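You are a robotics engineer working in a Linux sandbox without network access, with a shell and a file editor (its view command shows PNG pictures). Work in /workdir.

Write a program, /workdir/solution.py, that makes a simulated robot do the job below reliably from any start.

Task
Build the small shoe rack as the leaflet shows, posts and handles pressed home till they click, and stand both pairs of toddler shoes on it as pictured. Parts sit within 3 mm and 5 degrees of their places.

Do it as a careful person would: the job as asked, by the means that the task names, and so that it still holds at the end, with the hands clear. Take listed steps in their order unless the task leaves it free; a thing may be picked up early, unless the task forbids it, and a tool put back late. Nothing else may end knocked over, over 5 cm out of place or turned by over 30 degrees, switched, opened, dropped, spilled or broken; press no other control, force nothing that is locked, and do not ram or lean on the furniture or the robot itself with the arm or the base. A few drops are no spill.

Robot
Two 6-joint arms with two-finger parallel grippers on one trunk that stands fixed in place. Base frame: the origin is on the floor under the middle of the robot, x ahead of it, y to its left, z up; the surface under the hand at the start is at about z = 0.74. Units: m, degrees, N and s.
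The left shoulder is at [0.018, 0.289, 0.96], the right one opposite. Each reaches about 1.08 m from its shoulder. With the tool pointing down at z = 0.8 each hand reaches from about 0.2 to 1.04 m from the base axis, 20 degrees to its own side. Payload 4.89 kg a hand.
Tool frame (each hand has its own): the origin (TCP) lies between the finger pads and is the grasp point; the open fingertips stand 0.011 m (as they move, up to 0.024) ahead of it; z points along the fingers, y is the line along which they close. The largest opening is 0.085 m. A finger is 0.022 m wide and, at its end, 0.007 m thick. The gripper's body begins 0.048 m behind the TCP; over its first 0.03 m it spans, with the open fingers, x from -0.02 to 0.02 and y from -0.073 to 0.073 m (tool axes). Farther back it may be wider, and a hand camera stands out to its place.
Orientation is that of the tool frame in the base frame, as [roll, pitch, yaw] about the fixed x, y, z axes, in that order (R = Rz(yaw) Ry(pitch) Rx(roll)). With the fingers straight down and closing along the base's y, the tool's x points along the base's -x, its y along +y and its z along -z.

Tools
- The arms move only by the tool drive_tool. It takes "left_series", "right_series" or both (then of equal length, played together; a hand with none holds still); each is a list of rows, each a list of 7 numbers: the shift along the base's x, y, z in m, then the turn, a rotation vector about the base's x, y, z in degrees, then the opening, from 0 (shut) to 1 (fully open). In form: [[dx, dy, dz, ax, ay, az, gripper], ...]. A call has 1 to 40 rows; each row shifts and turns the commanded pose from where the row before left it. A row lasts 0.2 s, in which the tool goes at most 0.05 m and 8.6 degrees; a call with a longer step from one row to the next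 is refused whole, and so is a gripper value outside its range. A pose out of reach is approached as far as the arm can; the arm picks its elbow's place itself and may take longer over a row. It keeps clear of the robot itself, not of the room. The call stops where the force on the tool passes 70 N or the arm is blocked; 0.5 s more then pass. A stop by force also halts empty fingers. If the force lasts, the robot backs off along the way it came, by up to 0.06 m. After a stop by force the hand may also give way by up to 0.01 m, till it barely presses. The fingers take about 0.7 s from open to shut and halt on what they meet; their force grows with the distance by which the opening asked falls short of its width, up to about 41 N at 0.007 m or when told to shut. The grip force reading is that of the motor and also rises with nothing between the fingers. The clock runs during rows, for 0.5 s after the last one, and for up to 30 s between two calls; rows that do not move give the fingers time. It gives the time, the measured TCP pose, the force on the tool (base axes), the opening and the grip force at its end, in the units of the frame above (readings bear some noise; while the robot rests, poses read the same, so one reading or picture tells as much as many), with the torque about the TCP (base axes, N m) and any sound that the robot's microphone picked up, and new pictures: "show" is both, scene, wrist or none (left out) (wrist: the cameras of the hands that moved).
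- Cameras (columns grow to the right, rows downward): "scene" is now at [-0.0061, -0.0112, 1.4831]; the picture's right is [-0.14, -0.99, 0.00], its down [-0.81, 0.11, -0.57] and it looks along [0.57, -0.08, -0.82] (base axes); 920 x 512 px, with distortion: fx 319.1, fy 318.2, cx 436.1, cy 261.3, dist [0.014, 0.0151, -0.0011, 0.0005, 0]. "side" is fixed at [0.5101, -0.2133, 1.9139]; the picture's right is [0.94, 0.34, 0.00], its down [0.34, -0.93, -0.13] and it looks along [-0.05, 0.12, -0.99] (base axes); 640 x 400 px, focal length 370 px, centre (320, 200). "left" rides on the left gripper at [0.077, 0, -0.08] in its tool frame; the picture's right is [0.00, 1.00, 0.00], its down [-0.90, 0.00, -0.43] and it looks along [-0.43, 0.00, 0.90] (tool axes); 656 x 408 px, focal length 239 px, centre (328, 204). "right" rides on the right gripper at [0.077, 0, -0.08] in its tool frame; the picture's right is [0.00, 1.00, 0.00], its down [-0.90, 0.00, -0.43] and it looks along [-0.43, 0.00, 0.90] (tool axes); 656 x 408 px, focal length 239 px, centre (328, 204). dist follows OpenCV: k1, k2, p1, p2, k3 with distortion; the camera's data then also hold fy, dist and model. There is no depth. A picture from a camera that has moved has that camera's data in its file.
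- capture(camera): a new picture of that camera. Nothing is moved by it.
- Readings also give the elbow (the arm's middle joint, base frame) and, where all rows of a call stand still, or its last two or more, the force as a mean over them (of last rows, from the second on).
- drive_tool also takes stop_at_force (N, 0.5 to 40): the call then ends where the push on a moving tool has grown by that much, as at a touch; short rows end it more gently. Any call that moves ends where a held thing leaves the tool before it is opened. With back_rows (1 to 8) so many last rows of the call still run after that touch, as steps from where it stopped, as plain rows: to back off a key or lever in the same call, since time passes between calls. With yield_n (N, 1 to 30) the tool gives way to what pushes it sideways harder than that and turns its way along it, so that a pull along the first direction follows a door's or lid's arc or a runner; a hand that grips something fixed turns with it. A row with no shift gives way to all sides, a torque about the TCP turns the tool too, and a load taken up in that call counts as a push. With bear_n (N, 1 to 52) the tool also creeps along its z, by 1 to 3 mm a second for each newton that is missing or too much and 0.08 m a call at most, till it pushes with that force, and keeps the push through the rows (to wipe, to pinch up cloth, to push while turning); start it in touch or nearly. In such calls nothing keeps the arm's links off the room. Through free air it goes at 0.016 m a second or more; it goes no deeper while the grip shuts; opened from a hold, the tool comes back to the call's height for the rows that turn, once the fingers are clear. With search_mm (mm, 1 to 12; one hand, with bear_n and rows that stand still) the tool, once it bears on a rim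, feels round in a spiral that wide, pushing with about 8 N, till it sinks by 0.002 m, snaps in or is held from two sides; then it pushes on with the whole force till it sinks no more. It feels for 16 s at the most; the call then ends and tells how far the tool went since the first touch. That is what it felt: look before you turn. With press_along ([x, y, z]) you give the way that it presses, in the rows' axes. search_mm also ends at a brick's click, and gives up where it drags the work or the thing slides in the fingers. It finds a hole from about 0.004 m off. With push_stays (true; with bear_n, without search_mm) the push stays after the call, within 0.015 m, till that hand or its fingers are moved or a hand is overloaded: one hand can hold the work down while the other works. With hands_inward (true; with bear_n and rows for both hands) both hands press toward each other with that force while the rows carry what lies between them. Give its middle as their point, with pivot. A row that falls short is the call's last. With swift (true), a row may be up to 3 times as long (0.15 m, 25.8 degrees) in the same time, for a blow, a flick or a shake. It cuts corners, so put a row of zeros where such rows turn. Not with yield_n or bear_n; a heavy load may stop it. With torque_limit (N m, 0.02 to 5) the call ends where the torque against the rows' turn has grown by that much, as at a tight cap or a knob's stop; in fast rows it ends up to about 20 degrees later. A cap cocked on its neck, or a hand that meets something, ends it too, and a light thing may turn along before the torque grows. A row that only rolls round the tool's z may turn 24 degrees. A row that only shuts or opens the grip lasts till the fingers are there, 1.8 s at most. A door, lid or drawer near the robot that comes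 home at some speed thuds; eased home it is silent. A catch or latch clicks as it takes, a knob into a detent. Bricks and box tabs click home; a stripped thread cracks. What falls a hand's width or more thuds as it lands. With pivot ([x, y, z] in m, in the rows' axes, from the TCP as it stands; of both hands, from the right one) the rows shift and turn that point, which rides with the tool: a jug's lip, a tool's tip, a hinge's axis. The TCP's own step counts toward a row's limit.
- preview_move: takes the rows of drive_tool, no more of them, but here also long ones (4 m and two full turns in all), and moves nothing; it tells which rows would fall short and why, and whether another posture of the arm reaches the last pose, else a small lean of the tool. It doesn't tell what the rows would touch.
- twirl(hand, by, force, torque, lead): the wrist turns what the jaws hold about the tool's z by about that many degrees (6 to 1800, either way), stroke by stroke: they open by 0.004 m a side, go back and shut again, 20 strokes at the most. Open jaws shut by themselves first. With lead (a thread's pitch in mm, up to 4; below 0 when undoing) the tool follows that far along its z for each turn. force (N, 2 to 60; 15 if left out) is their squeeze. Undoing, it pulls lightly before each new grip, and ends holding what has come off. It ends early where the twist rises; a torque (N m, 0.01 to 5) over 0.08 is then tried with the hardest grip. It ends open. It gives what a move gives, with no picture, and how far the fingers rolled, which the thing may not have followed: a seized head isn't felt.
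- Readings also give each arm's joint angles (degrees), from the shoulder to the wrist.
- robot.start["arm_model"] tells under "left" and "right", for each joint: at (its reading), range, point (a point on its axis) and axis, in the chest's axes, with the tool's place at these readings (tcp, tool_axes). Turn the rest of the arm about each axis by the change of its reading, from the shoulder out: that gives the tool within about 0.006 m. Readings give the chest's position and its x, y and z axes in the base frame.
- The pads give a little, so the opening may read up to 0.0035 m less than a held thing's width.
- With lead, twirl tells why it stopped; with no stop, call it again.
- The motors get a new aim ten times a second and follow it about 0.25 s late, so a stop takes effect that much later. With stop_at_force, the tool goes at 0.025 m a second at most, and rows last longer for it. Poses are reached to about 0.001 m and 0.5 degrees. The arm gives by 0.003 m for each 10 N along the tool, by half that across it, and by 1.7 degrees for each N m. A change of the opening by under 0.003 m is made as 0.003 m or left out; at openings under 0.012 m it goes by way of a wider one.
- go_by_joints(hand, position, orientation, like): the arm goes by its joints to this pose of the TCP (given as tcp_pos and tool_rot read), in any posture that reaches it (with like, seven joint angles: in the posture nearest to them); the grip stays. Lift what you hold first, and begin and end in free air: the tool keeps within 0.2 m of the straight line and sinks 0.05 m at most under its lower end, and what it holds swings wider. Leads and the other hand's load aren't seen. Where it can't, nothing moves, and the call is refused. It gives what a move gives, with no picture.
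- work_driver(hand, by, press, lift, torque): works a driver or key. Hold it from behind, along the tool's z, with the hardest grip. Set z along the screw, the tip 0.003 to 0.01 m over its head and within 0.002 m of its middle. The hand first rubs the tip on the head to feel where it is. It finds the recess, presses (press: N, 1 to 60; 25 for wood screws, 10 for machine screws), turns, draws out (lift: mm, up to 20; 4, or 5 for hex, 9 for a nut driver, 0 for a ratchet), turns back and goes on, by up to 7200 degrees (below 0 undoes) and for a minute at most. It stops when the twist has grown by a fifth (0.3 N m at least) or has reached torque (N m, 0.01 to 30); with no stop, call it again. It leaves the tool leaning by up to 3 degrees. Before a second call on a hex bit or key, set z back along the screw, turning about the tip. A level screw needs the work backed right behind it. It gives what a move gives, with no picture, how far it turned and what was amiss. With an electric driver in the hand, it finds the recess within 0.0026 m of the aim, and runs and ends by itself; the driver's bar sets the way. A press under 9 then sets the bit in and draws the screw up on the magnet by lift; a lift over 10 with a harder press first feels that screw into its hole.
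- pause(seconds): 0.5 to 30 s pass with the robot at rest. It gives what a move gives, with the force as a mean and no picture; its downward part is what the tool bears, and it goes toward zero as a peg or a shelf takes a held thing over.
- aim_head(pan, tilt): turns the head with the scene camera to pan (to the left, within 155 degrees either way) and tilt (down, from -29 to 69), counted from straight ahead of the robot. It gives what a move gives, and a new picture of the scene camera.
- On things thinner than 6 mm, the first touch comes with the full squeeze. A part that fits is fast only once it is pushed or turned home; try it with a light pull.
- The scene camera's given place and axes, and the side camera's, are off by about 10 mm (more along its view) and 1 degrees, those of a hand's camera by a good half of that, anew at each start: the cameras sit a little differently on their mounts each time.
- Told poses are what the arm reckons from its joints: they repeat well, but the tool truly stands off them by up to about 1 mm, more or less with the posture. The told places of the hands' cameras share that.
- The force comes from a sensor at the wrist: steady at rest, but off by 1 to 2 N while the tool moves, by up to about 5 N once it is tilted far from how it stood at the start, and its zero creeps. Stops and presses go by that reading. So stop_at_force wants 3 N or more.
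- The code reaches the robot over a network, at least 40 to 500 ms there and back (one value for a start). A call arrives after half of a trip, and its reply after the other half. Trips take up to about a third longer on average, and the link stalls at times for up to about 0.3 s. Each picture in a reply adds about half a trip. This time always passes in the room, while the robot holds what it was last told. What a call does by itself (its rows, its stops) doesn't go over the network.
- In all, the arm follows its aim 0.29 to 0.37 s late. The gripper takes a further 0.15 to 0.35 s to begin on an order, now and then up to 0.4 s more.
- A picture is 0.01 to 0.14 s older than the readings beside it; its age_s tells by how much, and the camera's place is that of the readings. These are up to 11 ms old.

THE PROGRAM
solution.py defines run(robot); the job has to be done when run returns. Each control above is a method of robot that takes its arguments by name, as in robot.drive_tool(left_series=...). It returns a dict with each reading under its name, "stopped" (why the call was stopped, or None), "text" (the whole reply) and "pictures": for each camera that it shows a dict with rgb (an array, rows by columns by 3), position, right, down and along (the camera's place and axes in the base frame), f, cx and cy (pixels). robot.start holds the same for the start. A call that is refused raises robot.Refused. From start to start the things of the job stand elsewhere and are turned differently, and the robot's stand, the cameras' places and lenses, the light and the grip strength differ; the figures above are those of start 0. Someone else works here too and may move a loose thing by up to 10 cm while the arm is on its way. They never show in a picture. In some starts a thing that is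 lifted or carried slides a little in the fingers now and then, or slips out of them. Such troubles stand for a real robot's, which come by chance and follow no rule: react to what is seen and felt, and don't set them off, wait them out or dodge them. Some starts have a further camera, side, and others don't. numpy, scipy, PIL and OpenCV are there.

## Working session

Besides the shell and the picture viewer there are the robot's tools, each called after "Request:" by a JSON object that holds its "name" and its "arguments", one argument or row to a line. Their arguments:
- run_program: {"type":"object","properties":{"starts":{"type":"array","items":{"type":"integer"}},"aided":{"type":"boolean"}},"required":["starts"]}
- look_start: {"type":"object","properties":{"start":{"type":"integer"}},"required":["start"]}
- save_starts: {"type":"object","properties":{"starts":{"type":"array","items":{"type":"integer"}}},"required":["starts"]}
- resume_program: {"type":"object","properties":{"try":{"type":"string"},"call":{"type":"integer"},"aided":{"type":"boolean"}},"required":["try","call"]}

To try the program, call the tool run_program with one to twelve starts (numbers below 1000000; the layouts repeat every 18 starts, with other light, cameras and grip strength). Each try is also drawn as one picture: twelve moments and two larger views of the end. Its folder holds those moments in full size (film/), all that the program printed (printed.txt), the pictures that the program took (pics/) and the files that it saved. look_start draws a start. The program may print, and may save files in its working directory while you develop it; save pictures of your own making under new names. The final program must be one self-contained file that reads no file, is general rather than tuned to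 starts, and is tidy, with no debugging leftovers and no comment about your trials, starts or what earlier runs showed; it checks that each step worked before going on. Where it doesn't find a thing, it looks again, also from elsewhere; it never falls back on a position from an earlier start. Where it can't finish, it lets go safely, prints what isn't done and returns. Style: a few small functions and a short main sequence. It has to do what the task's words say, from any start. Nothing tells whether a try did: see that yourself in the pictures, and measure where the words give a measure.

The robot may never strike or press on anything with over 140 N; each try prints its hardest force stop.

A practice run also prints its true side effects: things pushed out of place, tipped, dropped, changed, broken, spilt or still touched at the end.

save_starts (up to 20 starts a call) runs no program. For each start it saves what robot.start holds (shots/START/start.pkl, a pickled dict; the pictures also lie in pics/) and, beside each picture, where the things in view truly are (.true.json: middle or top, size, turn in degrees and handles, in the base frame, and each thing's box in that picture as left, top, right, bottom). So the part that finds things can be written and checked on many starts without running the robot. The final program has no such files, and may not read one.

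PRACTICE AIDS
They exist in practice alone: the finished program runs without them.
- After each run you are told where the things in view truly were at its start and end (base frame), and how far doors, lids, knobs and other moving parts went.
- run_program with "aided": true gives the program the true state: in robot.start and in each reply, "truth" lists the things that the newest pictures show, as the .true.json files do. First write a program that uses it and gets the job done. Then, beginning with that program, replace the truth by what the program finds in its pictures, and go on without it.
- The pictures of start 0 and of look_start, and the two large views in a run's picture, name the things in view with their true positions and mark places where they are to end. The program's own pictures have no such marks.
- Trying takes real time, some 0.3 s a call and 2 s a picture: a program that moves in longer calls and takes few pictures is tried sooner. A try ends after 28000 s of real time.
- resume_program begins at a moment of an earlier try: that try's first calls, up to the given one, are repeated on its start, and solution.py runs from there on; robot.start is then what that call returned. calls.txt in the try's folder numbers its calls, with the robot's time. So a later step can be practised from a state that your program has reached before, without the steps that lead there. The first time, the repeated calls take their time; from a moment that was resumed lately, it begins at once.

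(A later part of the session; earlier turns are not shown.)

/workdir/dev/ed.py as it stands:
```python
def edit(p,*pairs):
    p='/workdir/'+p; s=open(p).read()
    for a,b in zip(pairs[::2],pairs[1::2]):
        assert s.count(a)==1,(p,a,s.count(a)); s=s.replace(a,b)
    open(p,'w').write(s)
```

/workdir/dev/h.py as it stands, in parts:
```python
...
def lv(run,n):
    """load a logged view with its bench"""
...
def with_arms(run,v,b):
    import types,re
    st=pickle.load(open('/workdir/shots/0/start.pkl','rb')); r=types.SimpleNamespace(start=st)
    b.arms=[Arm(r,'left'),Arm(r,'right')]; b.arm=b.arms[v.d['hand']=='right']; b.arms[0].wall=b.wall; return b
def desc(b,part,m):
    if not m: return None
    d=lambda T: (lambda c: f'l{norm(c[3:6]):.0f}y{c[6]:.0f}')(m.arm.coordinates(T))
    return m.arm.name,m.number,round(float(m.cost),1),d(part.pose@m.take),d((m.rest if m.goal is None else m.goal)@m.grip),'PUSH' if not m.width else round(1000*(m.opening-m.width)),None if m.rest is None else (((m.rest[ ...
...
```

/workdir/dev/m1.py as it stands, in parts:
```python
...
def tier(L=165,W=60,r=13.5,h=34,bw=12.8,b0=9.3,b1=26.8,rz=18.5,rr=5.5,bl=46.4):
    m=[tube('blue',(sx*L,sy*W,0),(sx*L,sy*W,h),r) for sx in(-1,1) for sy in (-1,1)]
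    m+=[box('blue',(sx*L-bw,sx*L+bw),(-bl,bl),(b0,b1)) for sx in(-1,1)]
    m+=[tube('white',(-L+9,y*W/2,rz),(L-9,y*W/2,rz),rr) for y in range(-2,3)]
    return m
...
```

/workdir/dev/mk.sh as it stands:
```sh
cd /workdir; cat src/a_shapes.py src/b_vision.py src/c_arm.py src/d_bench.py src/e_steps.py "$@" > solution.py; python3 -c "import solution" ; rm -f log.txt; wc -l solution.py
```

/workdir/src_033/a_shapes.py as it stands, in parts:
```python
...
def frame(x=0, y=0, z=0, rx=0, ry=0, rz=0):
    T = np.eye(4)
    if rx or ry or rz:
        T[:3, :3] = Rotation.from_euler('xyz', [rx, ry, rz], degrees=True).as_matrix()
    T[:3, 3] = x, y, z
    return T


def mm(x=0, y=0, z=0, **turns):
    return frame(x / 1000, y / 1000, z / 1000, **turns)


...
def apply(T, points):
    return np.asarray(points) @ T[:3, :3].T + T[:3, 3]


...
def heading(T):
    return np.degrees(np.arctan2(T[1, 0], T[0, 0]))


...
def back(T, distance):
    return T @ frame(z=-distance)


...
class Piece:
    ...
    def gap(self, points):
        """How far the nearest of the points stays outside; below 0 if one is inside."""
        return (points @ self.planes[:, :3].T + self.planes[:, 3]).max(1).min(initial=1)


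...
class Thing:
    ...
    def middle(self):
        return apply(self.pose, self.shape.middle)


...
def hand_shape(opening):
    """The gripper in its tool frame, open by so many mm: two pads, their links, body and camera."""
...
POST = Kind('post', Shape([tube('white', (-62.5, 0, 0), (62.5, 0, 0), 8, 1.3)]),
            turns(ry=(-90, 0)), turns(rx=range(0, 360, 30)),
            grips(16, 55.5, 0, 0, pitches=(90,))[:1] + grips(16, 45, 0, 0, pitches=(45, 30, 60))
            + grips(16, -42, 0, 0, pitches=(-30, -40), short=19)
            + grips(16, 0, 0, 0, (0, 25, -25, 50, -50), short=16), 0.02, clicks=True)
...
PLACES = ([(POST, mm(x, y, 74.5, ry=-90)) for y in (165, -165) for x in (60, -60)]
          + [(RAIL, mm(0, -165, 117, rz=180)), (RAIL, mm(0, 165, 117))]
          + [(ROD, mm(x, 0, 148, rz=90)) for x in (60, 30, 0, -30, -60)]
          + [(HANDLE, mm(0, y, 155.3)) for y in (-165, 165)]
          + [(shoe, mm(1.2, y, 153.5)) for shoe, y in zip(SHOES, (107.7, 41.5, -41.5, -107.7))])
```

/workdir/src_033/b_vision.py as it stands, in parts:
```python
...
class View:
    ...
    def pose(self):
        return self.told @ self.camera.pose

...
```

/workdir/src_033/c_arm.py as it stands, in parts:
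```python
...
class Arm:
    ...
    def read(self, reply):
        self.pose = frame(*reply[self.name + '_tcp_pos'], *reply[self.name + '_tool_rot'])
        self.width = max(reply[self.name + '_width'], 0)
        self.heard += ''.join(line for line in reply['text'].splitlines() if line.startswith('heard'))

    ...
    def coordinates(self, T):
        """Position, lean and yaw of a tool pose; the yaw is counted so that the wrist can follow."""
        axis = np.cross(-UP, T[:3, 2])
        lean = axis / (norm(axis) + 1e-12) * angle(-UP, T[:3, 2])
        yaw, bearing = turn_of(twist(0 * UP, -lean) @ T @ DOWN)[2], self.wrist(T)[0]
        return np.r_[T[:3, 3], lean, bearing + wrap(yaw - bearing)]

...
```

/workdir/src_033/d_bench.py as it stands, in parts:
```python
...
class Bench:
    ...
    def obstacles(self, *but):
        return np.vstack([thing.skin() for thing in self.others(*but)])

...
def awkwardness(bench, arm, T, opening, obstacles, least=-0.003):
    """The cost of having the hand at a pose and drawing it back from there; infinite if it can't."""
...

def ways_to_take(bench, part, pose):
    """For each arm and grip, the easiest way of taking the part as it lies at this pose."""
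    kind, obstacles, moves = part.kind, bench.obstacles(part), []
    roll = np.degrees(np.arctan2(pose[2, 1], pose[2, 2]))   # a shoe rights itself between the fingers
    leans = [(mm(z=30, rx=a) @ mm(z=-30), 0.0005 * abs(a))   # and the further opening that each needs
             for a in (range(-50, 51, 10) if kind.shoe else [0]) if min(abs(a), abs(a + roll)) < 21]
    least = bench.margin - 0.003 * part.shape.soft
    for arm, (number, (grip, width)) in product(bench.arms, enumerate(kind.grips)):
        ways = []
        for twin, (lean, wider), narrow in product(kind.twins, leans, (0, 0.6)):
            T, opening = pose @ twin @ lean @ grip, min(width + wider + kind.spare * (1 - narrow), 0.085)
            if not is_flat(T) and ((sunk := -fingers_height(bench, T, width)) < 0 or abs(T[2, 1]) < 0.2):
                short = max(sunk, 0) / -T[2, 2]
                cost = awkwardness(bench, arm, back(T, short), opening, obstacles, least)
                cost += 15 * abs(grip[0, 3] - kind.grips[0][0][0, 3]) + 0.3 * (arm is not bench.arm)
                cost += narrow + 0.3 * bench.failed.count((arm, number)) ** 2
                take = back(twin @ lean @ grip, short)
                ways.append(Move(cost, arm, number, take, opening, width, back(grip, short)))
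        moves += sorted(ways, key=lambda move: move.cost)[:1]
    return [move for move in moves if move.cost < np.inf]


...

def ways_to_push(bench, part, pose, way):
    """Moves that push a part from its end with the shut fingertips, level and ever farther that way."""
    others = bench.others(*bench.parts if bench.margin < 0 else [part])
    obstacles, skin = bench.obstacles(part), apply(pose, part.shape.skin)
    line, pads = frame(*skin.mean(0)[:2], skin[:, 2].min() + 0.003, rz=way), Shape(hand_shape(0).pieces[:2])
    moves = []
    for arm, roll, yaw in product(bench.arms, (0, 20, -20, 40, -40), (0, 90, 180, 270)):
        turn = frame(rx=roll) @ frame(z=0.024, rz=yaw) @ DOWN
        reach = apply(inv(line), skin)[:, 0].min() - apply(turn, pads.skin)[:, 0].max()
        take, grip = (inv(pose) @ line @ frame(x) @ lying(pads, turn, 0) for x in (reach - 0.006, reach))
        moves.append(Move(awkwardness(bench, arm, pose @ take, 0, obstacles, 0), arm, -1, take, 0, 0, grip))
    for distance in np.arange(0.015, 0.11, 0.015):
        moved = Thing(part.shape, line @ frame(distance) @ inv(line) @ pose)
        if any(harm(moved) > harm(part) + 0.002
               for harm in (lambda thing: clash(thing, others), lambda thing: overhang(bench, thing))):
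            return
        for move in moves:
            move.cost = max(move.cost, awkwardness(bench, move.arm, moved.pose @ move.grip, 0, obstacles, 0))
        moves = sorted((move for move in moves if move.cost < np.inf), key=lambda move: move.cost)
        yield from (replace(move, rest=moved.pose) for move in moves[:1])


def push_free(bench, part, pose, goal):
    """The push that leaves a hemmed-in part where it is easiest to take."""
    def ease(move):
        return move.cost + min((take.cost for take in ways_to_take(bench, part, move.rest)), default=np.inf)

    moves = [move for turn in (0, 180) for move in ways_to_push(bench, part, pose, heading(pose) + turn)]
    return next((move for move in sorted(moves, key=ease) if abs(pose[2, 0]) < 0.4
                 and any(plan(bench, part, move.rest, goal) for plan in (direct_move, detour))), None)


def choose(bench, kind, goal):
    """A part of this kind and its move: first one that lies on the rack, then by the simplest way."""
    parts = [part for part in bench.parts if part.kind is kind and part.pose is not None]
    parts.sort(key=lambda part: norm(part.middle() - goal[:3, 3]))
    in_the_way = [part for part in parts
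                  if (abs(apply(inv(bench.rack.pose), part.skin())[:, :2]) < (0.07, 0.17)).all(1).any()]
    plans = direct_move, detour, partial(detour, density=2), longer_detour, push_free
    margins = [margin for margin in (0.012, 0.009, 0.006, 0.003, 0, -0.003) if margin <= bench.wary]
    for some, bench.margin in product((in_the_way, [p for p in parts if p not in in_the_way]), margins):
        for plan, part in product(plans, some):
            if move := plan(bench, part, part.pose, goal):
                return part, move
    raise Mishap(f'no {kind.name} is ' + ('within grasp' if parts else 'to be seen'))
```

View /workdir/v/a.png

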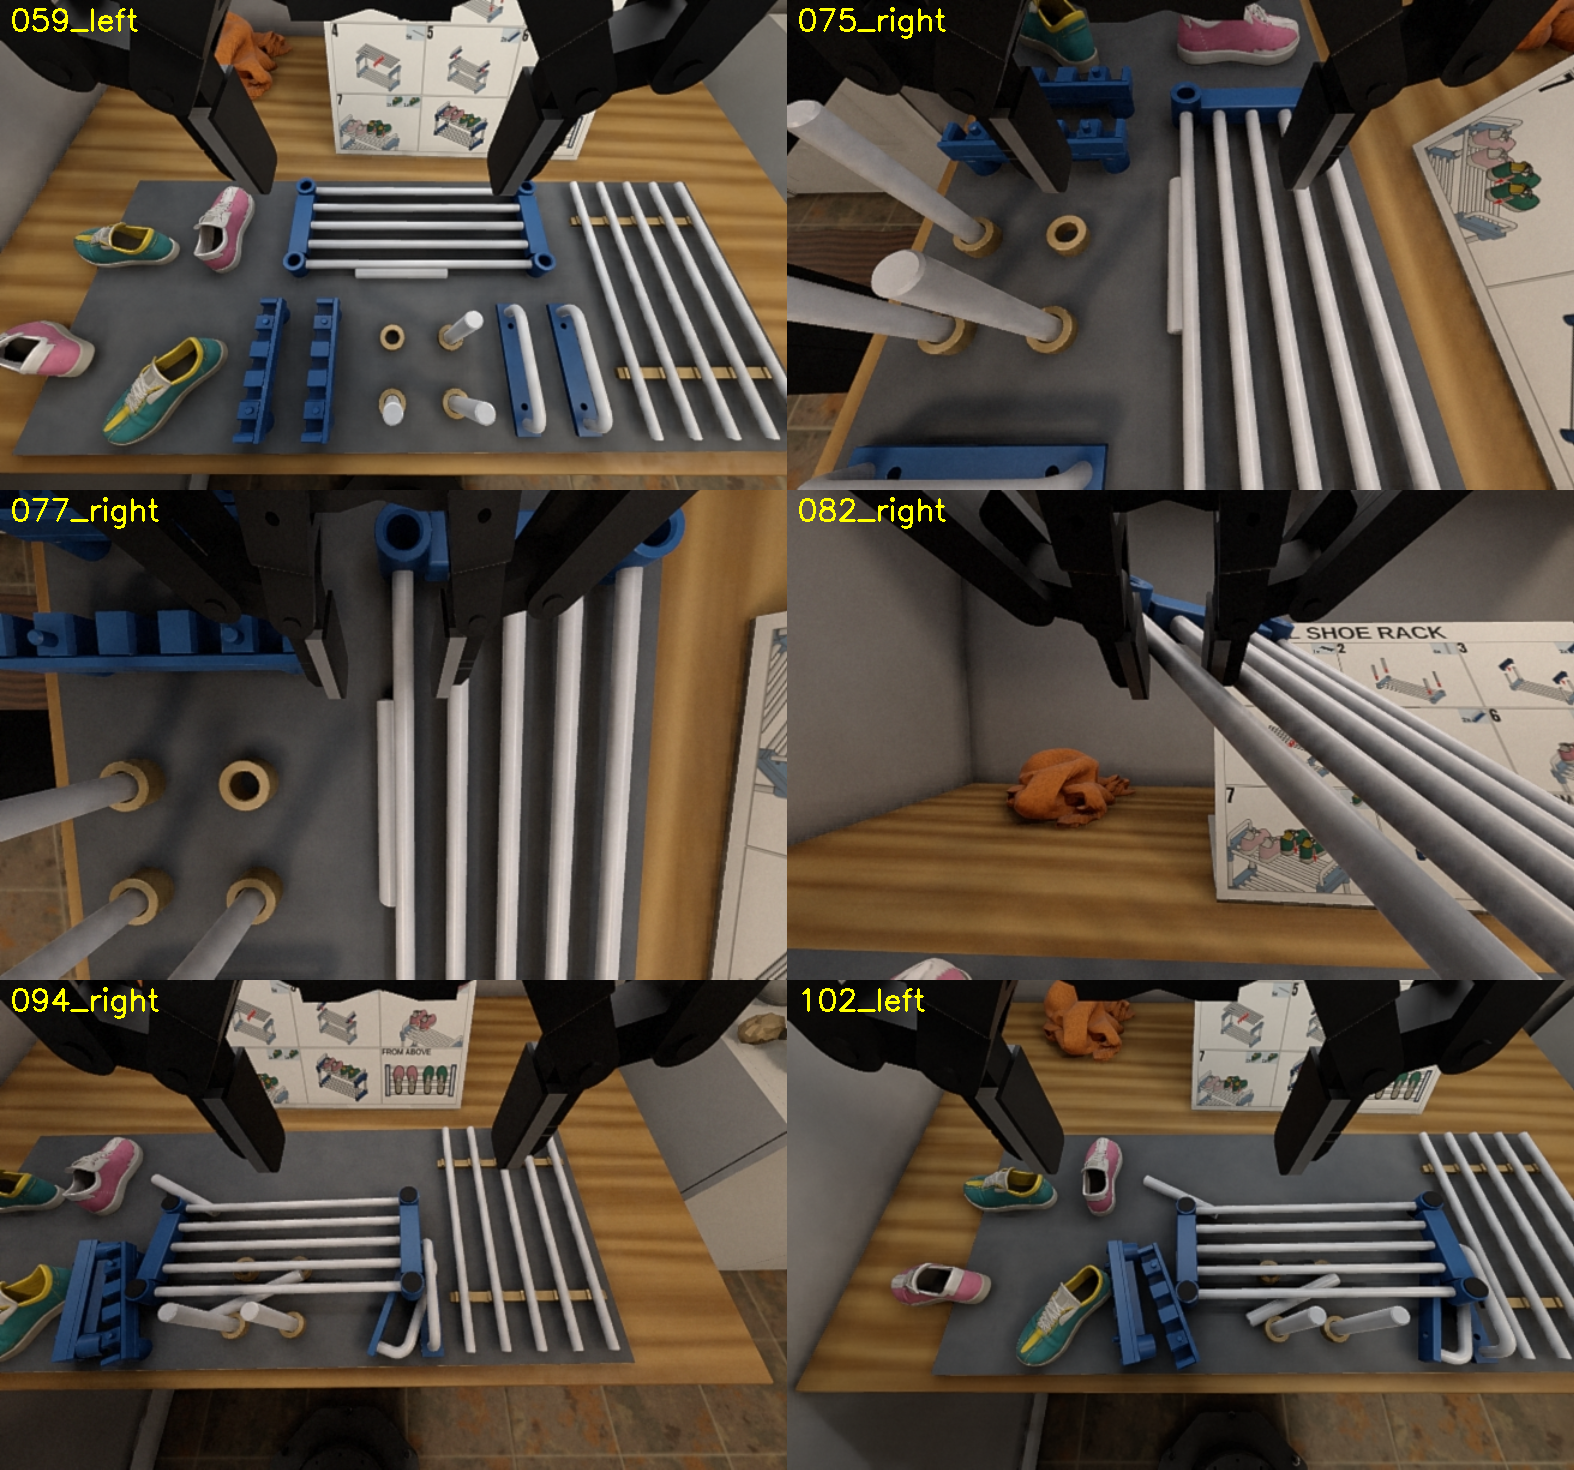

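```bash
cd /workdir; python - <<'E'
exec(open('/workdir/dev/ed.py').read())
edit('src/d_bench.py',
"""def ways_to_take(bench, part, pose):
""",
"""def catches_rack(bench, T, opening):
    \"\"\"Whether the fingers would close on a piece of the rack as well.\"\"\"
    points = apply(inv(T) @ bench.rack.pose, bench.rack.shape.skin)
    return (abs(points) < (0.01, opening / 2, 0.021)).all(1).any()


def ways_to_take(bench, part, pose):
""",
"""                cost = awkwardness(bench, arm, back(T, short), opening, obstacles, least)
""",
"""                if catches_rack(bench, back(T, short), opening):
                    continue
                cost = awkwardness(bench, arm, back(T, short), opening, obstacles, least)
""",
'''def ways_to_push(bench, part, pose, way):
    """Moves that push a part from its end with the shut fingertips, level and ever farther that way."""
''',
'''def ways_to_push(bench, part, pose, way, slant):
    """Moves that push a part from its end with the shut fingertips, level and ever farther that way.
    With a slant they go sideways too, which rolls a post out from under the tier."""
''',
"line @ frame(distance) @ inv(line)","line @ frame(distance, slant * distance) @ inv(line)",
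"def push_free(bench, part, pose, goal):","def push_free(bench, part, pose, goal, slants=(0,)):",
"""    moves = [move for turn in (0, 180) for move in ways_to_push(bench, part, pose, heading(pose) + turn)]
""",
"""    moves = [move for turn, slant in product((0, 180), slants)
             for move in ways_to_push(bench, part, pose, heading(pose) + turn, slant)]
""",
"""    plans = direct_move, detour, partial(detour, density=2), longer_detour, push_free
""",
"""    plans = [direct_move, detour, partial(detour, density=2), longer_detour, push_free]
    plans += [partial(push_free, slants=(0.5, -0.5))] * (kind is POST)
""")
E
cat > /tmp/q12.py <<'E'
exec(open('/workdir/dev/h.py').read())
v,b=lv('031_start122',16); with_arms('',v,b); b.arm=b.arms[1]
posts=[p for p in b.parts if p.kind is POST]; p=min(posts,key=lambda p:norm(p.middle()-b.origin-(-.154,.037,0)))
goal=b.rack.pose@PLACES[0][1]
def gaps(T,op):
    near=apply(inv(T),b.obstacles(p)); return np.array([pc.gap(near) for pc in hand_shape(round(1000*op)).pieces])*1000
cases=[(-68.5,25,8,90),(-78,25,8,100),(-75,25,8,90)] if sys.argv[1]=='a' else [(-67,25,8,90),(-45,20,25,90),(-20,20,32,30),(-84,25,8,90)]
for x,y,z,yaw in cases:
    p.pose=b.rack.pose@mm(x,y,z,rz=yaw); t0=time.time()
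    try: q,m=choose(b,POST,goal)
    except Mishap as e: print(x,y,z,yaw,e); continue
    print((x,y,z,yaw),q is p,b.margin,desc(b,q,m),round(time.time()-t0,1),gaps(q.pose@m.take,m.opening),m.arm.coordinates(q.pose@m.take)[3:],(apply(inv(b.rack.pose),(q.pose@m.take@frame(z=.024))[:3,3])*1000).round(1),flush=True)
E
export OMP_NUM_THREADS=1; timeout 120 python /tmp/q12.py a > /tmp/qa.txt 2>&1 & timeout 120 python /tmp/q12.py b; wait; cat /tmp/qa.txt
```

```text
(-67, 25, 8, 90) False 0 ('left', 0, 0.3, 'l0y2', 'l0y0', 20, None) 17.6 [ 9.96  9.96 16.03 16.03 48.   71.   88.   78.  ] [-0.    0.    0.    1.88] [-154.4  -36.3   94. ]
(-45, 20, 25, 90) False 0 ('left', 0, 0.3, 'l0y2', 'l0y0', 20, None) 23.3 [ 9.96  9.96 16.03 16.03 48.   71.   88.   78.  ] [-0.    0.    0.    1.88] [-154.4  -36.3   94. ]
(-20, 20, 32, 30) True 0 ('right', 17, -1.4, 'l0y30', 'l0y90', 20, (array([-106.,   10.,    8.]), 90, 0)) 37.4 [  1.68   1.71  39.68  39.68  69.    87.72 104.72  81.48] [ 0.    0.01 -0.   30.4 ] [23.3 45.  24. ]
(-84, 25, 8, 90) False 0 ('left', 0, 0.3, 'l0y2', 'l0y0', 20, None) 5.6 [ 9.96  9.96 16.03 16.03 48.   71.   88.   78.  ] [-0.    0.    0.    1.88] [-154.4  -36.3   94. ]
(-68.5, 25, 8, 90) False 0 ('left', 0, 0.3, 'l0y2', 'l0y0', 20, None) 17.9 [ 9.96  9.96 16.03 16.03 48.   71.   88.   78.  ] [-0.    0.    0.    1.88] [-154.4  -36.3   94. ]
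(-78, 25, 8, 100) True 0 ('right', -1, 0.1, 'l0y10', 'l0y10', 'PUSH', (array([-92., -24.,   8.]), 100, False)) 25.1 [ 7.53  5.76  7.03  4.38 36.47 59.47 76.47 30.96] [ 0.  -0.   0.  10.4] [-92.2 105.2   2.9]
(-75, 25, 8, 90) True 0 ('left', -1, 1.6, 'l0y-90', 'l0y-90', 'PUSH', (array([-97., -21.,   8.]), 90, False)) 18.7 [ 9.74  0.4  12.5  17.11 36.47 59.47 76.47 51.06] [ -0.   -0.    0.  -89.6] [-75.1 104.5   3. ]
```

```bash
cd /workdir && cmp solution.py /tmp/clean_033.py && echo same && wc -l solution.py && diff -r src src_033; cat /tmp/q12.py
```

```text
same
1429 solution.py
diff -r src/d_bench.py src_033/d_bench.py
351,356d350
< def catches_rack(bench, T, opening):
<     """Whether the fingers would close on a piece of the rack as well."""
<     points = apply(inv(T) @ bench.rack.pose, bench.rack.shape.skin)
<     return (abs(points) < (0.01, opening / 2, 0.021)).all(1).any()
< 
< 
370,371d363
<                 if catches_rack(bench, back(T, short), opening):
<                     continue
446,448c438,439
< def ways_to_push(bench, part, pose, way, slant):
<     """Moves that push a part from its end with the shut fingertips, level and ever farther that way.
<     With a slant they go sideways too, which rolls a post out from under the tier."""
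---
> def ways_to_push(bench, part, pose, way):
>     """Moves that push a part from its end with the shut fingertips, level and ever farther that way."""
459c450
<         moved = Thing(part.shape, line @ frame(distance, slant * distance) @ inv(line) @ pose)
---
>         moved = Thing(part.shape, line @ frame(distance) @ inv(line) @ pose)
469c460
< def push_free(bench, part, pose, goal, slants=(0,)):
---
> def push_free(bench, part, pose, goal):
474,475c465
<     moves = [move for turn, slant in product((0, 180), slants)
<              for move in ways_to_push(bench, part, pose, heading(pose) + turn, slant)]
---
>     moves = [move for turn in (0, 180) for move in ways_to_push(bench, part, pose, heading(pose) + turn)]
486,487c476
<     plans = [direct_move, detour, partial(detour, density=2), longer_detour, push_free]
<     plans += [partial(push_free, slants=(0.5, -0.5))] * (kind is POST)
---
>     plans = direct_move, detour, partial(detour, density=2), longer_detour, push_free
exec(open('/workdir/dev/h.py').read())
v,b=lv('031_start122',16); with_arms('',v,b); b.arm=b.arms[1]
posts=[p for p in b.parts if p.kind is POST]; p=min(posts,key=lambda p:norm(p.middle()-b.origin-(-.154,.037,0)))
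goal=b.rack.pose@PLACES[0][1]
def gaps(T,op):
    near=apply(inv(T),b.obstacles(p)); return np.array([pc.gap(near) for pc in hand_shape(round(1000*op)).pieces])*1000
cases=[(-68.5,25,8,90),(-78,25,8,100),(-75,25,8,90)] if sys.argv[1]=='a' else [(-67,25,8,90),(-45,20,25,90),(-20,20,32,30),(-84,25,8,90)]
for x,y,z,yaw in cases:
    p.pose=b.rack.pose@mm(x,y,z,rz=yaw); t0=time.time()
    try: q,m=choose(b,POST,goal)
    except Mishap as e: print(x,y,z,yaw,e); continue
    print((x,y,z,yaw),q is p,b.margin,desc(b,q,m),round(time.time()-t0,1),gaps(q.pose@m.take,m.opening),m.arm.coordinates(q.pose@m.take)[3:],(apply(inv(b.rack.pose),(q.pose@m.take@frame(z=.024))[:3,3])*1000).round(1),flush=True)
```

```bash
cd /workdir && sed -n 335,520p src/d_bench.py
```

```text
def awkwardness(bench, arm, T, opening, obstacles, least=-0.003):
    """The cost of having the hand at a pose and drawing it back from there; infinite if it can't."""
    cost = arm.strain(T)
    if cost == np.inf or apply(T, (0, 0, -0.2))[0] > bench.origin[0] + 0.13:
        return np.inf
    joints = np.vstack([T[:3, 3], arm.wrist(T)[1]])
    if norm(joints[:, :2] - bench.berth(-arm.side)[:2, 3], axis=1).min() < 0.2:
        return np.inf
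    hand = hand_shape(round(1000 * opening)).pieces
    gap = min(room(bench, arm, pose, hand, obstacles) for pose in (T, withdrawn(T), up(T, 0.07)))
    crossing = max(0, *-arm.side * joints[:, 1] - 0.25)
    return cost + 20 * crossing + 300 * max(0.004 - gap, 0) if gap > least else np.inf


def catches_rack(bench, T, opening):
    """Whether the fingers would close on a piece of the rack as well."""
    points = apply(inv(T) @ bench.rack.pose, bench.rack.shape.skin)
    return (abs(points) < (0.01, opening / 2, 0.021)).all(1).any()


def ways_to_take(bench, part, pose):
    """For each arm and grip, the easiest way of taking the part as it lies at this pose."""
    kind, obstacles, moves = part.kind, bench.obstacles(part), []
    roll = np.degrees(np.arctan2(pose[2, 1], pose[2, 2]))   # a shoe rights itself between the fingers
    leans = [(mm(z=30, rx=a) @ mm(z=-30), 0.0005 * abs(a))   # and the further opening that each needs
             for a in (range(-50, 51, 10) if kind.shoe else [0]) if min(abs(a), abs(a + roll)) < 21]
    least = bench.margin - 0.003 * part.shape.soft
    for arm, (number, (grip, width)) in product(bench.arms, enumerate(kind.grips)):
        ways = []
        for twin, (lean, wider), narrow in product(kind.twins, leans, (0, 0.6)):
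            T, opening = pose @ twin @ lean @ grip, min(width + wider + kind.spare * (1 - narrow), 0.085)
            if not is_flat(T) and ((sunk := -fingers_height(bench, T, width)) < 0 or abs(T[2, 1]) < 0.2):
                short = max(sunk, 0) / -T[2, 2]
                if catches_rack(bench, back(T, short), opening):
                    continue
                cost = awkwardness(bench, arm, back(T, short), opening, obstacles, least)
                cost += 15 * abs(grip[0, 3] - kind.grips[0][0][0, 3]) + 0.3 * (arm is not bench.arm)
                cost += narrow + 0.3 * bench.failed.count((arm, number)) ** 2
                take = back(twin @ lean @ grip, short)
                ways.append(Move(cost, arm, number, take, opening, width, back(grip, short)))
        moves += sorted(ways, key=lambda move: move.cost)[:1]
    return [move for move in moves if move.cost < np.inf]


def ways_to_put(bench, part, takes, goal, obstacles):
    """The moves that bring a part to a goal, the easiest first."""
    moves = []
    for move, twin in product(takes, part.kind.twins):
        T = goal @ twin @ move.grip
        if T[2, 2] < 0:
            cost = awkwardness(bench, move.arm, T, release(bench, T, move.width), obstacles)
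            moves.append(replace(move, cost=move.cost + cost, goal=goal @ twin))
    return sorted((move for move in moves if move.cost < np.inf), key=lambda move: move.cost)


def free_spots(bench, part, rest, obstacles, density):
    """For each heading, a few spots on the table with room all round the part, with their costs."""
    tree, (low, high), spots = KDTree(obstacles[:, :2]), bench.area, []
    for yaw in np.arange(0, 360, 45 / density):
        outline, found = apply(frame(rz=yaw) @ rest, part.shape.skin[::5])[:, :2], []
        for xy in product(*map(np.arange, low - outline.min(0), high - outline.max(0), (0.015, 0.025))):
            gap = min(tree.query(outline + xy, distance_upper_bound=0.04)[0].min(), 0.04)
            if gap > 0.012:
                from_edge = min(xy[0] + outline[:, 0].min() - low[0], 0.05)
                cost = 2 * norm(xy - part.middle()[:2]) - 40 * (gap + from_edge)
                found.append((cost, frame(*xy, bench.origin[2], rz=yaw)))
        for _ in range(5 * density ** 2):
            spots += sorted(found, key=lambda spot: spot[0])[:1]
            found = [spot for spot in found if norm(spot[1] - spots[-1][1]) > 0.06 / density]
    return spots


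def ways_aside(bench, part, pose, rest, leans=(), density=1):
    """Moves to free spots, where the part is let go in that rest, or leaning so that it falls into it."""
    obstacles, takes = bench.obstacles(part), ways_to_take(bench, part, pose)
    spots = free_spots(bench, part, rest, obstacles, density) if takes else []
    for rolls in [(0,)] + [(a, -a) for a in leans]:
        moves = []
        for (cost, spot), roll in product(spots, rolls):
            leaning, resting = (spot @ lying(part.shape, frame(rx=a) @ rest, 0) for a in (roll, 0))
            moves += [replace(move, cost=move.cost + cost, rest=resting)
                      for move in ways_to_put(bench, part, takes, leaning, obstacles)[:1]]
        yield from sorted(moves, key=lambda move: move.cost)


def direct_move(bench, part, pose, goal):
    moves = ways_to_put(bench, part, ways_to_take(bench, part, pose), goal, bench.obstacles(part))
    return moves[0] if moves else None


def detour(bench, part, pose, goal, density=1):
    """A move that sets the part upright where it can be taken for its goal."""
    moves = ways_aside(bench, part, pose, frame(), part.kind.leans, density)
    return next((move for move in moves if direct_move(bench, part, move.rest, goal)), None)


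def longer_detour(bench, part, pose, goal):
    """A move that only turns a toppled part, so that it can then be set upright."""
    rest = max(part.kind.rests, key=lambda rest: rest[2, :3] @ pose[2, :3])
    moves = {round(heading(move.rest)): move for move in list(ways_aside(bench, part, pose, rest))[::-1]}
    return next((move for move in moves.values() if detour(bench, part, move.rest, goal)), None)


def overhang(bench, thing):
    """How far a thing reaches out of the area in which the parts were laid out."""
    (low, high), outline = bench.area, thing.skin()[:, :2]
    return max(0, (low - outline).max(), (outline - high).max())


def ways_to_push(bench, part, pose, way, slant):
    """Moves that push a part from its end with the shut fingertips, level and ever farther that way.
    With a slant they go sideways too, which rolls a post out from under the tier."""
    others = bench.others(*bench.parts if bench.margin < 0 else [part])
    obstacles, skin = bench.obstacles(part), apply(pose, part.shape.skin)
    line, pads = frame(*skin.mean(0)[:2], skin[:, 2].min() + 0.003, rz=way), Shape(hand_shape(0).pieces[:2])
    moves = []
    for arm, roll, yaw in product(bench.arms, (0, 20, -20, 40, -40), (0, 90, 180, 270)):
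        turn = frame(rx=roll) @ frame(z=0.024, rz=yaw) @ DOWN
        reach = apply(inv(line), skin)[:, 0].min() - apply(turn, pads.skin)[:, 0].max()
        take, grip = (inv(pose) @ line @ frame(x) @ lying(pads, turn, 0) for x in (reach - 0.006, reach))
        moves.append(Move(awkwardness(bench, arm, pose @ take, 0, obstacles, 0), arm, -1, take, 0, 0, grip))
    for distance in np.arange(0.015, 0.11, 0.015):
        moved = Thing(part.shape, line @ frame(distance, slant * distance) @ inv(line) @ pose)
        if any(harm(moved) > harm(part) + 0.002
               for harm in (lambda thing: clash(thing, others), lambda thing: overhang(bench, thing))):
            return
        for move in moves:
            move.cost = max(move.cost, awkwardness(bench, move.arm, moved.pose @ move.grip, 0, obstacles, 0))
        moves = sorted((move for move in moves if move.cost < np.inf), key=lambda move: move.cost)
        yield from (replace(move, rest=moved.pose) for move in moves[:1])


def push_free(bench, part, pose, goal, slants=(0,)):
    """The push that leaves a hemmed-in part where it is easiest to take."""
    def ease(move):
        return move.cost + min((take.cost for take in ways_to_take(bench, part, move.rest)), default=np.inf)

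    moves = [move for turn, slant in product((0, 180), slants)
             for move in ways_to_push(bench, part, pose, heading(pose) + turn, slant)]
    return next((move for move in sorted(moves, key=ease) if abs(pose[2, 0]) < 0.4
                 and any(plan(bench, part, move.rest, goal) for plan in (direct_move, detour))), None)


def choose(bench, kind, goal):
    """A part of this kind and its move: first one that lies on the rack, then by the simplest way."""
    parts = [part for part in bench.parts if part.kind is kind and part.pose is not None]
    parts.sort(key=lambda part: norm(part.middle() - goal[:3, 3]))
    in_the_way = [part for part in parts
                  if (abs(apply(inv(bench.rack.pose), part.skin())[:, :2]) < (0.07, 0.17)).all(1).any()]
    plans = [direct_move, detour, partial(detour, density=2), longer_detour, push_free]
    plans += [partial(push_free, slants=(0.5, -0.5))] * (kind is POST)
    margins = [margin for margin in (0.012, 0.009, 0.006, 0.003, 0, -0.003) if margin <= bench.wary]
    for some, bench.margin in product((in_the_way, [p for p in parts if p not in in_the_way]), margins):
        for plan, part in product(plans, some):
            if move := plan(bench, part, part.pose, goal):
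                return part, move
    raise Mishap(f'no {kind.name} is ' + ('within grasp' if parts else 'to be seen'))
```

```bash
cd /workdir && cat src/e_steps.py
```

```text
# ---------------------------------------------------------------- handling one part

SEATED = 0.006   # a part that stops higher than this above its goal has met a rim


def approach(bench, part, move):
    """Looks at the part from above and brings the hand near it; gives the picture."""
    arm, planned = use(bench, move.arm), part.pose
    arm.opening = 0.085
    far = look_at(bench, part, arm.coordinates(part.pose @ move.take)[6])
    if not confirm(bench, [far], part) or misfit(part.pose, planned, part.shape) > 0.02:
        raise Mishap(f'the {part.kind.name} is no longer where it was')
    arm.opening = move.opening
    travel(bench, back(part.pose @ move.take, APPROACH))
    return far


def push(bench, part, move):
    arm, shift = move.arm, frame(*(move.rest - part.pose)[:3, 3])
    approach(bench, part, move)
    T = part.pose @ move.take
    arm.feel(back(T, APPROACH - 0.01), T)
    arm.feel(T, shift @ part.pose @ move.grip, force=10)
    part.pose = arm.pose @ inv(move.grip)
    arm.move(part.pose @ move.take, withdrawn(part.pose @ move.take), pace=0.4)


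def pick_up(bench, part, move):
    """Looks at the part once more from close by, and takes it."""
    arm, far = move.arm, approach(bench, part, move)
    near = arm.look()
    if not (confirm(bench, [near], part) and confirm(bench, [far, near], part)):
        raise Mishap(f'the {part.kind.name} has moved')
    T = arm.off_wall(part.pose @ move.take)
    arm.feel(back(T, APPROACH - 0.01), T)
    short = apply(inv(arm.pose), T[:3, 3])[2]
    if short > 0.007:
        bench.wary += 0.006
        raise Mishap(f'the fingers met something on their way round the {part.kind.name}')
    if short > 0.0008:
        arm.move(back(arm.pose, 0.001))
    arm.grip(0)
    part.socket = None
    if abs(arm.width - move.width) > 0.003 + 0.12 * move.width:
        raise Mishap(f'the {part.kind.name} is not between the fingers')
    part.pose = T @ inv(move.grip)


def see_in_hand(bench, view, part):
    """Corrects the pose of the part in the hand, where it may have slid, tipped or sit off its middle."""
    tool, others, poses = view.hand.pose, bench.others(part), [part.pose]
    if part.kind is POST:
        poses += [tool @ frame(ry=tip) @ inv(tool) @ part.pose for tip in (3, -3, 7, -7, 12, -12)]
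    if part.kind in (RAIL, HANDLE):
        poses += [part.pose @ mm(x=shift) for shift in (15, -15, 30, -30)]
    play = (4, 2, 3, 3, 3, 3) if part.kind.shoe else (0.01 if part.kind is ROD else 4, 1, 2, 0.1, 1, 0.2)
    best, about = (0.45, part.pose), frame(*(tool - part.pose)[:3, 3]) @ part.pose
    for pose in poses:
        model = Thing(HELD_POST if part.kind is POST else part.shape, pose)
        refine([view], model, others, play, (10, 6, 4, 2.5), about)
        score = support([view], model, others) - 0.08 * (pose is not poses[0])
        best = max(best, (score, model.pose), key=lambda b: b[0])
    part.pose = best[1]
    if support([view], part, others) < 0.15:
        raise Mishap(f'the {part.kind.name} has swung round in the fingers')


def lower(arm, part, goal, force):
    """Lowers the part till it touches, and tells how far above its goal it stays."""
    T = goal @ inv(part.pose) @ arm.pose
    above = up(T, min(arm.pose[2, 3] - T[2, 3], HOVER - 0.005))
    carry(arm, part, lambda: arm.feel(above, up(T, -0.006), force=force))
    return arm.pose[2, 3] - T[2, 3]


def seat(arm, part, goal):
    """Lowers the part into its place, feeling for the way in; tells whether it went home."""
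    kind, arm.heard = part.kind, ''
    gap = lower(arm, part, goal, 4)
    if kind.shoe:
        return gap < 0.01
    if kind is ROD:
        return gap < 0.002 or lower(arm, part, goal, 10) < 0.0035
    for force in (15, 20):
        if gap > (SEATED if kind.clicks else 0.002):
            gap = lower(arm, part, goal, force)
    if gap > SEATED:
        height = arm.pose[2, 3]
        carry(arm, part, lambda: arm.drive([STILL] * 3, bear_n=12, search_mm=4, press_along=[0, 0, -1]))
        gap -= height - arm.pose[2, 3]
    entered = -2 * SEATED < gap < SEATED
    if entered and kind.clicks and 'snap' not in arm.heard:
        carry(arm, part, lambda: arm.drive([[0, 0, -0.0035, 0, 0, 0]] * 4 + [STILL]))
    return entered or 'snap' in arm.heard


def let_go(bench):
    arm = bench.arm
    arm.grip(release(bench, arm.pose, arm.width))
    away = allowed(bench, withdrawn(arm.pose))
    rise = [up(away, 0.05)] if angle(-UP, away[:3, 2]) > 45 else []
    arm.move(away, *rise, pace=0.4)


def free_hand(bench):
    """Breaks off: lowers what the hand still holds till it rests on something, and lets go."""
    arm = bench.arm
    if arm.holds():
        with suppress(Mishap):
            arm.move(up(arm.pose, bench.origin[2] - arm.pose[2, 3]), pace=0.1, stop_at_force=5)
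    let_go(bench)


def hover(arm, part, goal):
    """The tool's pose at which the part hangs just above its goal."""
    return up(goal @ inv(part.pose) @ arm.pose, HOVER)


def set_down(bench, part, goal):
    travel(bench, hover(bench.arm, part, goal), part)
    if lower(bench.arm, part, up(goal, -0.004), 3) > 0.008:
        lower(bench.arm, part, up(goal, -0.004), 7)
    let_go(bench)


def set_back(bench, part, origin):
    """Takes a part back to where it lay: high over all things and slowly down, as it may hang askew."""
    arm = bench.arm
    low = hover(arm, part, origin)
    travel(bench, up(low, 0.1), part, [up(arm.pose, 0.1)])
    carry(arm, part, lambda: arm.move(low, pace=0.1, stop_at_force=7))
    if arm.pose[2, 3] < low[2, 3] + 0.01:
        set_down(bench, part, origin)


def put_in(bench, part, goal):
    """Carries the part to its place, looks at it and the rack once more, and seats it."""
    arm, place = bench.arm, inv(bench.rack.pose) @ goal
    to_corner = bench.rack.pose[:3, :3] @ (-0.11 - place[0, 3], 0.2 * place[1, 3], 0)
    via = [frame(*to_corner) @ hover(arm, part, goal)] if part.kind is POST else []
    for shift in (0, 2.5, -2.5, 5, -5) if part.kind is ROD else (0, 1.2, -1.2):
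        travel(bench, hover(arm, part, bench.rack.pose @ place), part, via)
        view, via = arm.look(), []
        see_in_hand(bench, view, part)
        if not confirm(bench, [view], bench.rack):
            raise Mishap('the rack is no longer where it was')
        if seat(arm, part, bench.rack.pose @ place @ mm(x=shift)):
            part.pose = bench.rack.pose @ place
            return let_go(bench)
        carry(arm, part, lambda: arm.move(up(arm.pose, 0.02), pace=0.3))
    raise Mishap(f"the {part.kind.name} won't go in")


def press_home(bench, part):
    """Presses on top of a part with the shut fingertips, and listens for the click."""
    arm, skin = bench.arm, part.skin()
    T = frame(*part.middle()[:2], skin[:, 2].max() + 0.024) @ DOWN
    arm.opening, arm.heard = 0, ''
    travel(bench, up(T, 0.02))
    arm.feel(up(T, 0.015), up(T, -0.006))
    arm.drive([STILL] * 10, bear_n=38)
    arm.move(up(arm.pose, APPROACH), pace=0.4)
    return 'snap' in arm.heard


def in_place(bench, part, place, limit, degrees):
    """Whether a part is seen within `limit` and so many degrees of its place."""
    off = [inv(bench.rack.pose @ place @ twin) @ part.pose for twin in part.kind.twins]
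    if part.kind in (POST, ROD):
        ends = part.shape.bounds[[0, -1]] * (1, 0, 0)
        return any(norm(apply(T, ends) - ends, axis=1).max() < limit for T in off)
    return any(norm(T[:2, 3]) < limit and abs(T[2, 3]) < 0.005 and norm(turn_of(T)) < degrees for T in off)


def inspect(bench, part):
    """Looks at a part from above; tells whether it and the rack are about where they should be."""
    bench.arm.opening = 0.085
    view = look_at(bench, part)
    return confirm(bench, [view], bench.rack) and confirm(bench, [view], part, flat=part.shape.soft)


def transfer(bench, part, move):
    """Carries a part to its place or to a stop on its way; if that fails, sets it back."""
    pick_up(bench, part, move)
    origin = part.pose
    try:
        if move.rest is None:
            put_in(bench, part, move.goal)
        else:
            set_down(bench, part, move.goal)
            part.pose = move.rest
    except Mishap:
        if move.arm.holds():
            set_back(bench, part, origin)
        raise


def bring(bench, part, move, place):
    """Makes one move with a part; tells whether the part now sits at its place."""
    (transfer if move.width else push)(bench, part, move)
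    if part.kind.clicks and move.rest is None and 'snap' in move.arm.heard:
        return True
    if not inspect(bench, part):
        raise Mishap(f'the {part.kind.name} is not where it was let go')
    if not in_place(bench, part, place, *((0.0023, 3) if part.kind.shoe else (0.004, 4))):
        return False
    if not part.kind.clicks or press_home(bench, part):
        return True
    if part.kind is POST:   # it clicks one way up only, though its ends look alike
        part.socket = place @ frame(rz=180)
        part.pose = bench.rack.pose @ part.socket
    return False


# ---------------------------------------------------------------- the job

def check_shoes(bench):
    """Looks at each shoe on the rack once more, and opens its step again if it is out of place."""
    for step, shoe in list(bench.shoes.items()):
        use(bench, min(bench.arms, key=lambda arm: arm.stretch(shoe.pose @ DOWN)))
        if not (inspect(bench, shoe) and in_place(bench, shoe, PLACES[step][1], 0.003, 4)):
            bench.parts.append(bench.shoes.pop(step))
            bench.todo = sorted([*bench.todo, step])


def work_through(bench):
    """Does the open steps in their order. After a mishap it looks at all things anew."""
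    tries, part, move, upset = Counter(), None, None, False
    while bench.todo:
        tries[bench.todo[0]] += 1
        if tries[bench.todo[0]] > 12:
            raise Failure(f'the {PLACES[bench.todo[0]][0].name} could not be put in its place')
        try:
            if upset:
                free_hand(bench)
                check_shoes(bench)
                survey(bench, look_around(bench), suspect=part)
            (kind, place), move, upset = PLACES[bench.todo[0]], None, False
            part = next(part for part in bench.parts if part.kind is kind)   # the suspect, if none is chosen
            part, move = choose(bench, kind, bench.rack.pose @ place)
            if bring(bench, part, move, place):
                bench.tick_off(part, bench.todo[0])
        except Mishap as mishap:
            print(f'{PLACES[bench.todo[0]][0].name}: {mishap}; looking again')
            bench.failed.append(move and (move.arm, move.number))
            upset = True


def do_job(bench):
    """Works till a last look finds no step open."""
    for _ in range(3):
        work_through(bench)
        check_shoes(bench)
        if not bench.todo:
            return
    raise Failure("the shoes won't stay in their places")


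def run(robot):
    bench = Bench(robot)
    try:
        get_to_know(bench)
        do_job(bench)
    except (Failure, Mishap, robot.Refused) as reason:
        left_open = ', '.join(PLACES[step][0].name for step in bench.todo)
        print(f'Stopped: {reason}. Not done: {left_open or "the last check"}')
        with suppress(Failure, Mishap, robot.Refused):
            free_hand(bench)
    with suppress(Failure, Mishap, robot.Refused):
        park(bench)
```

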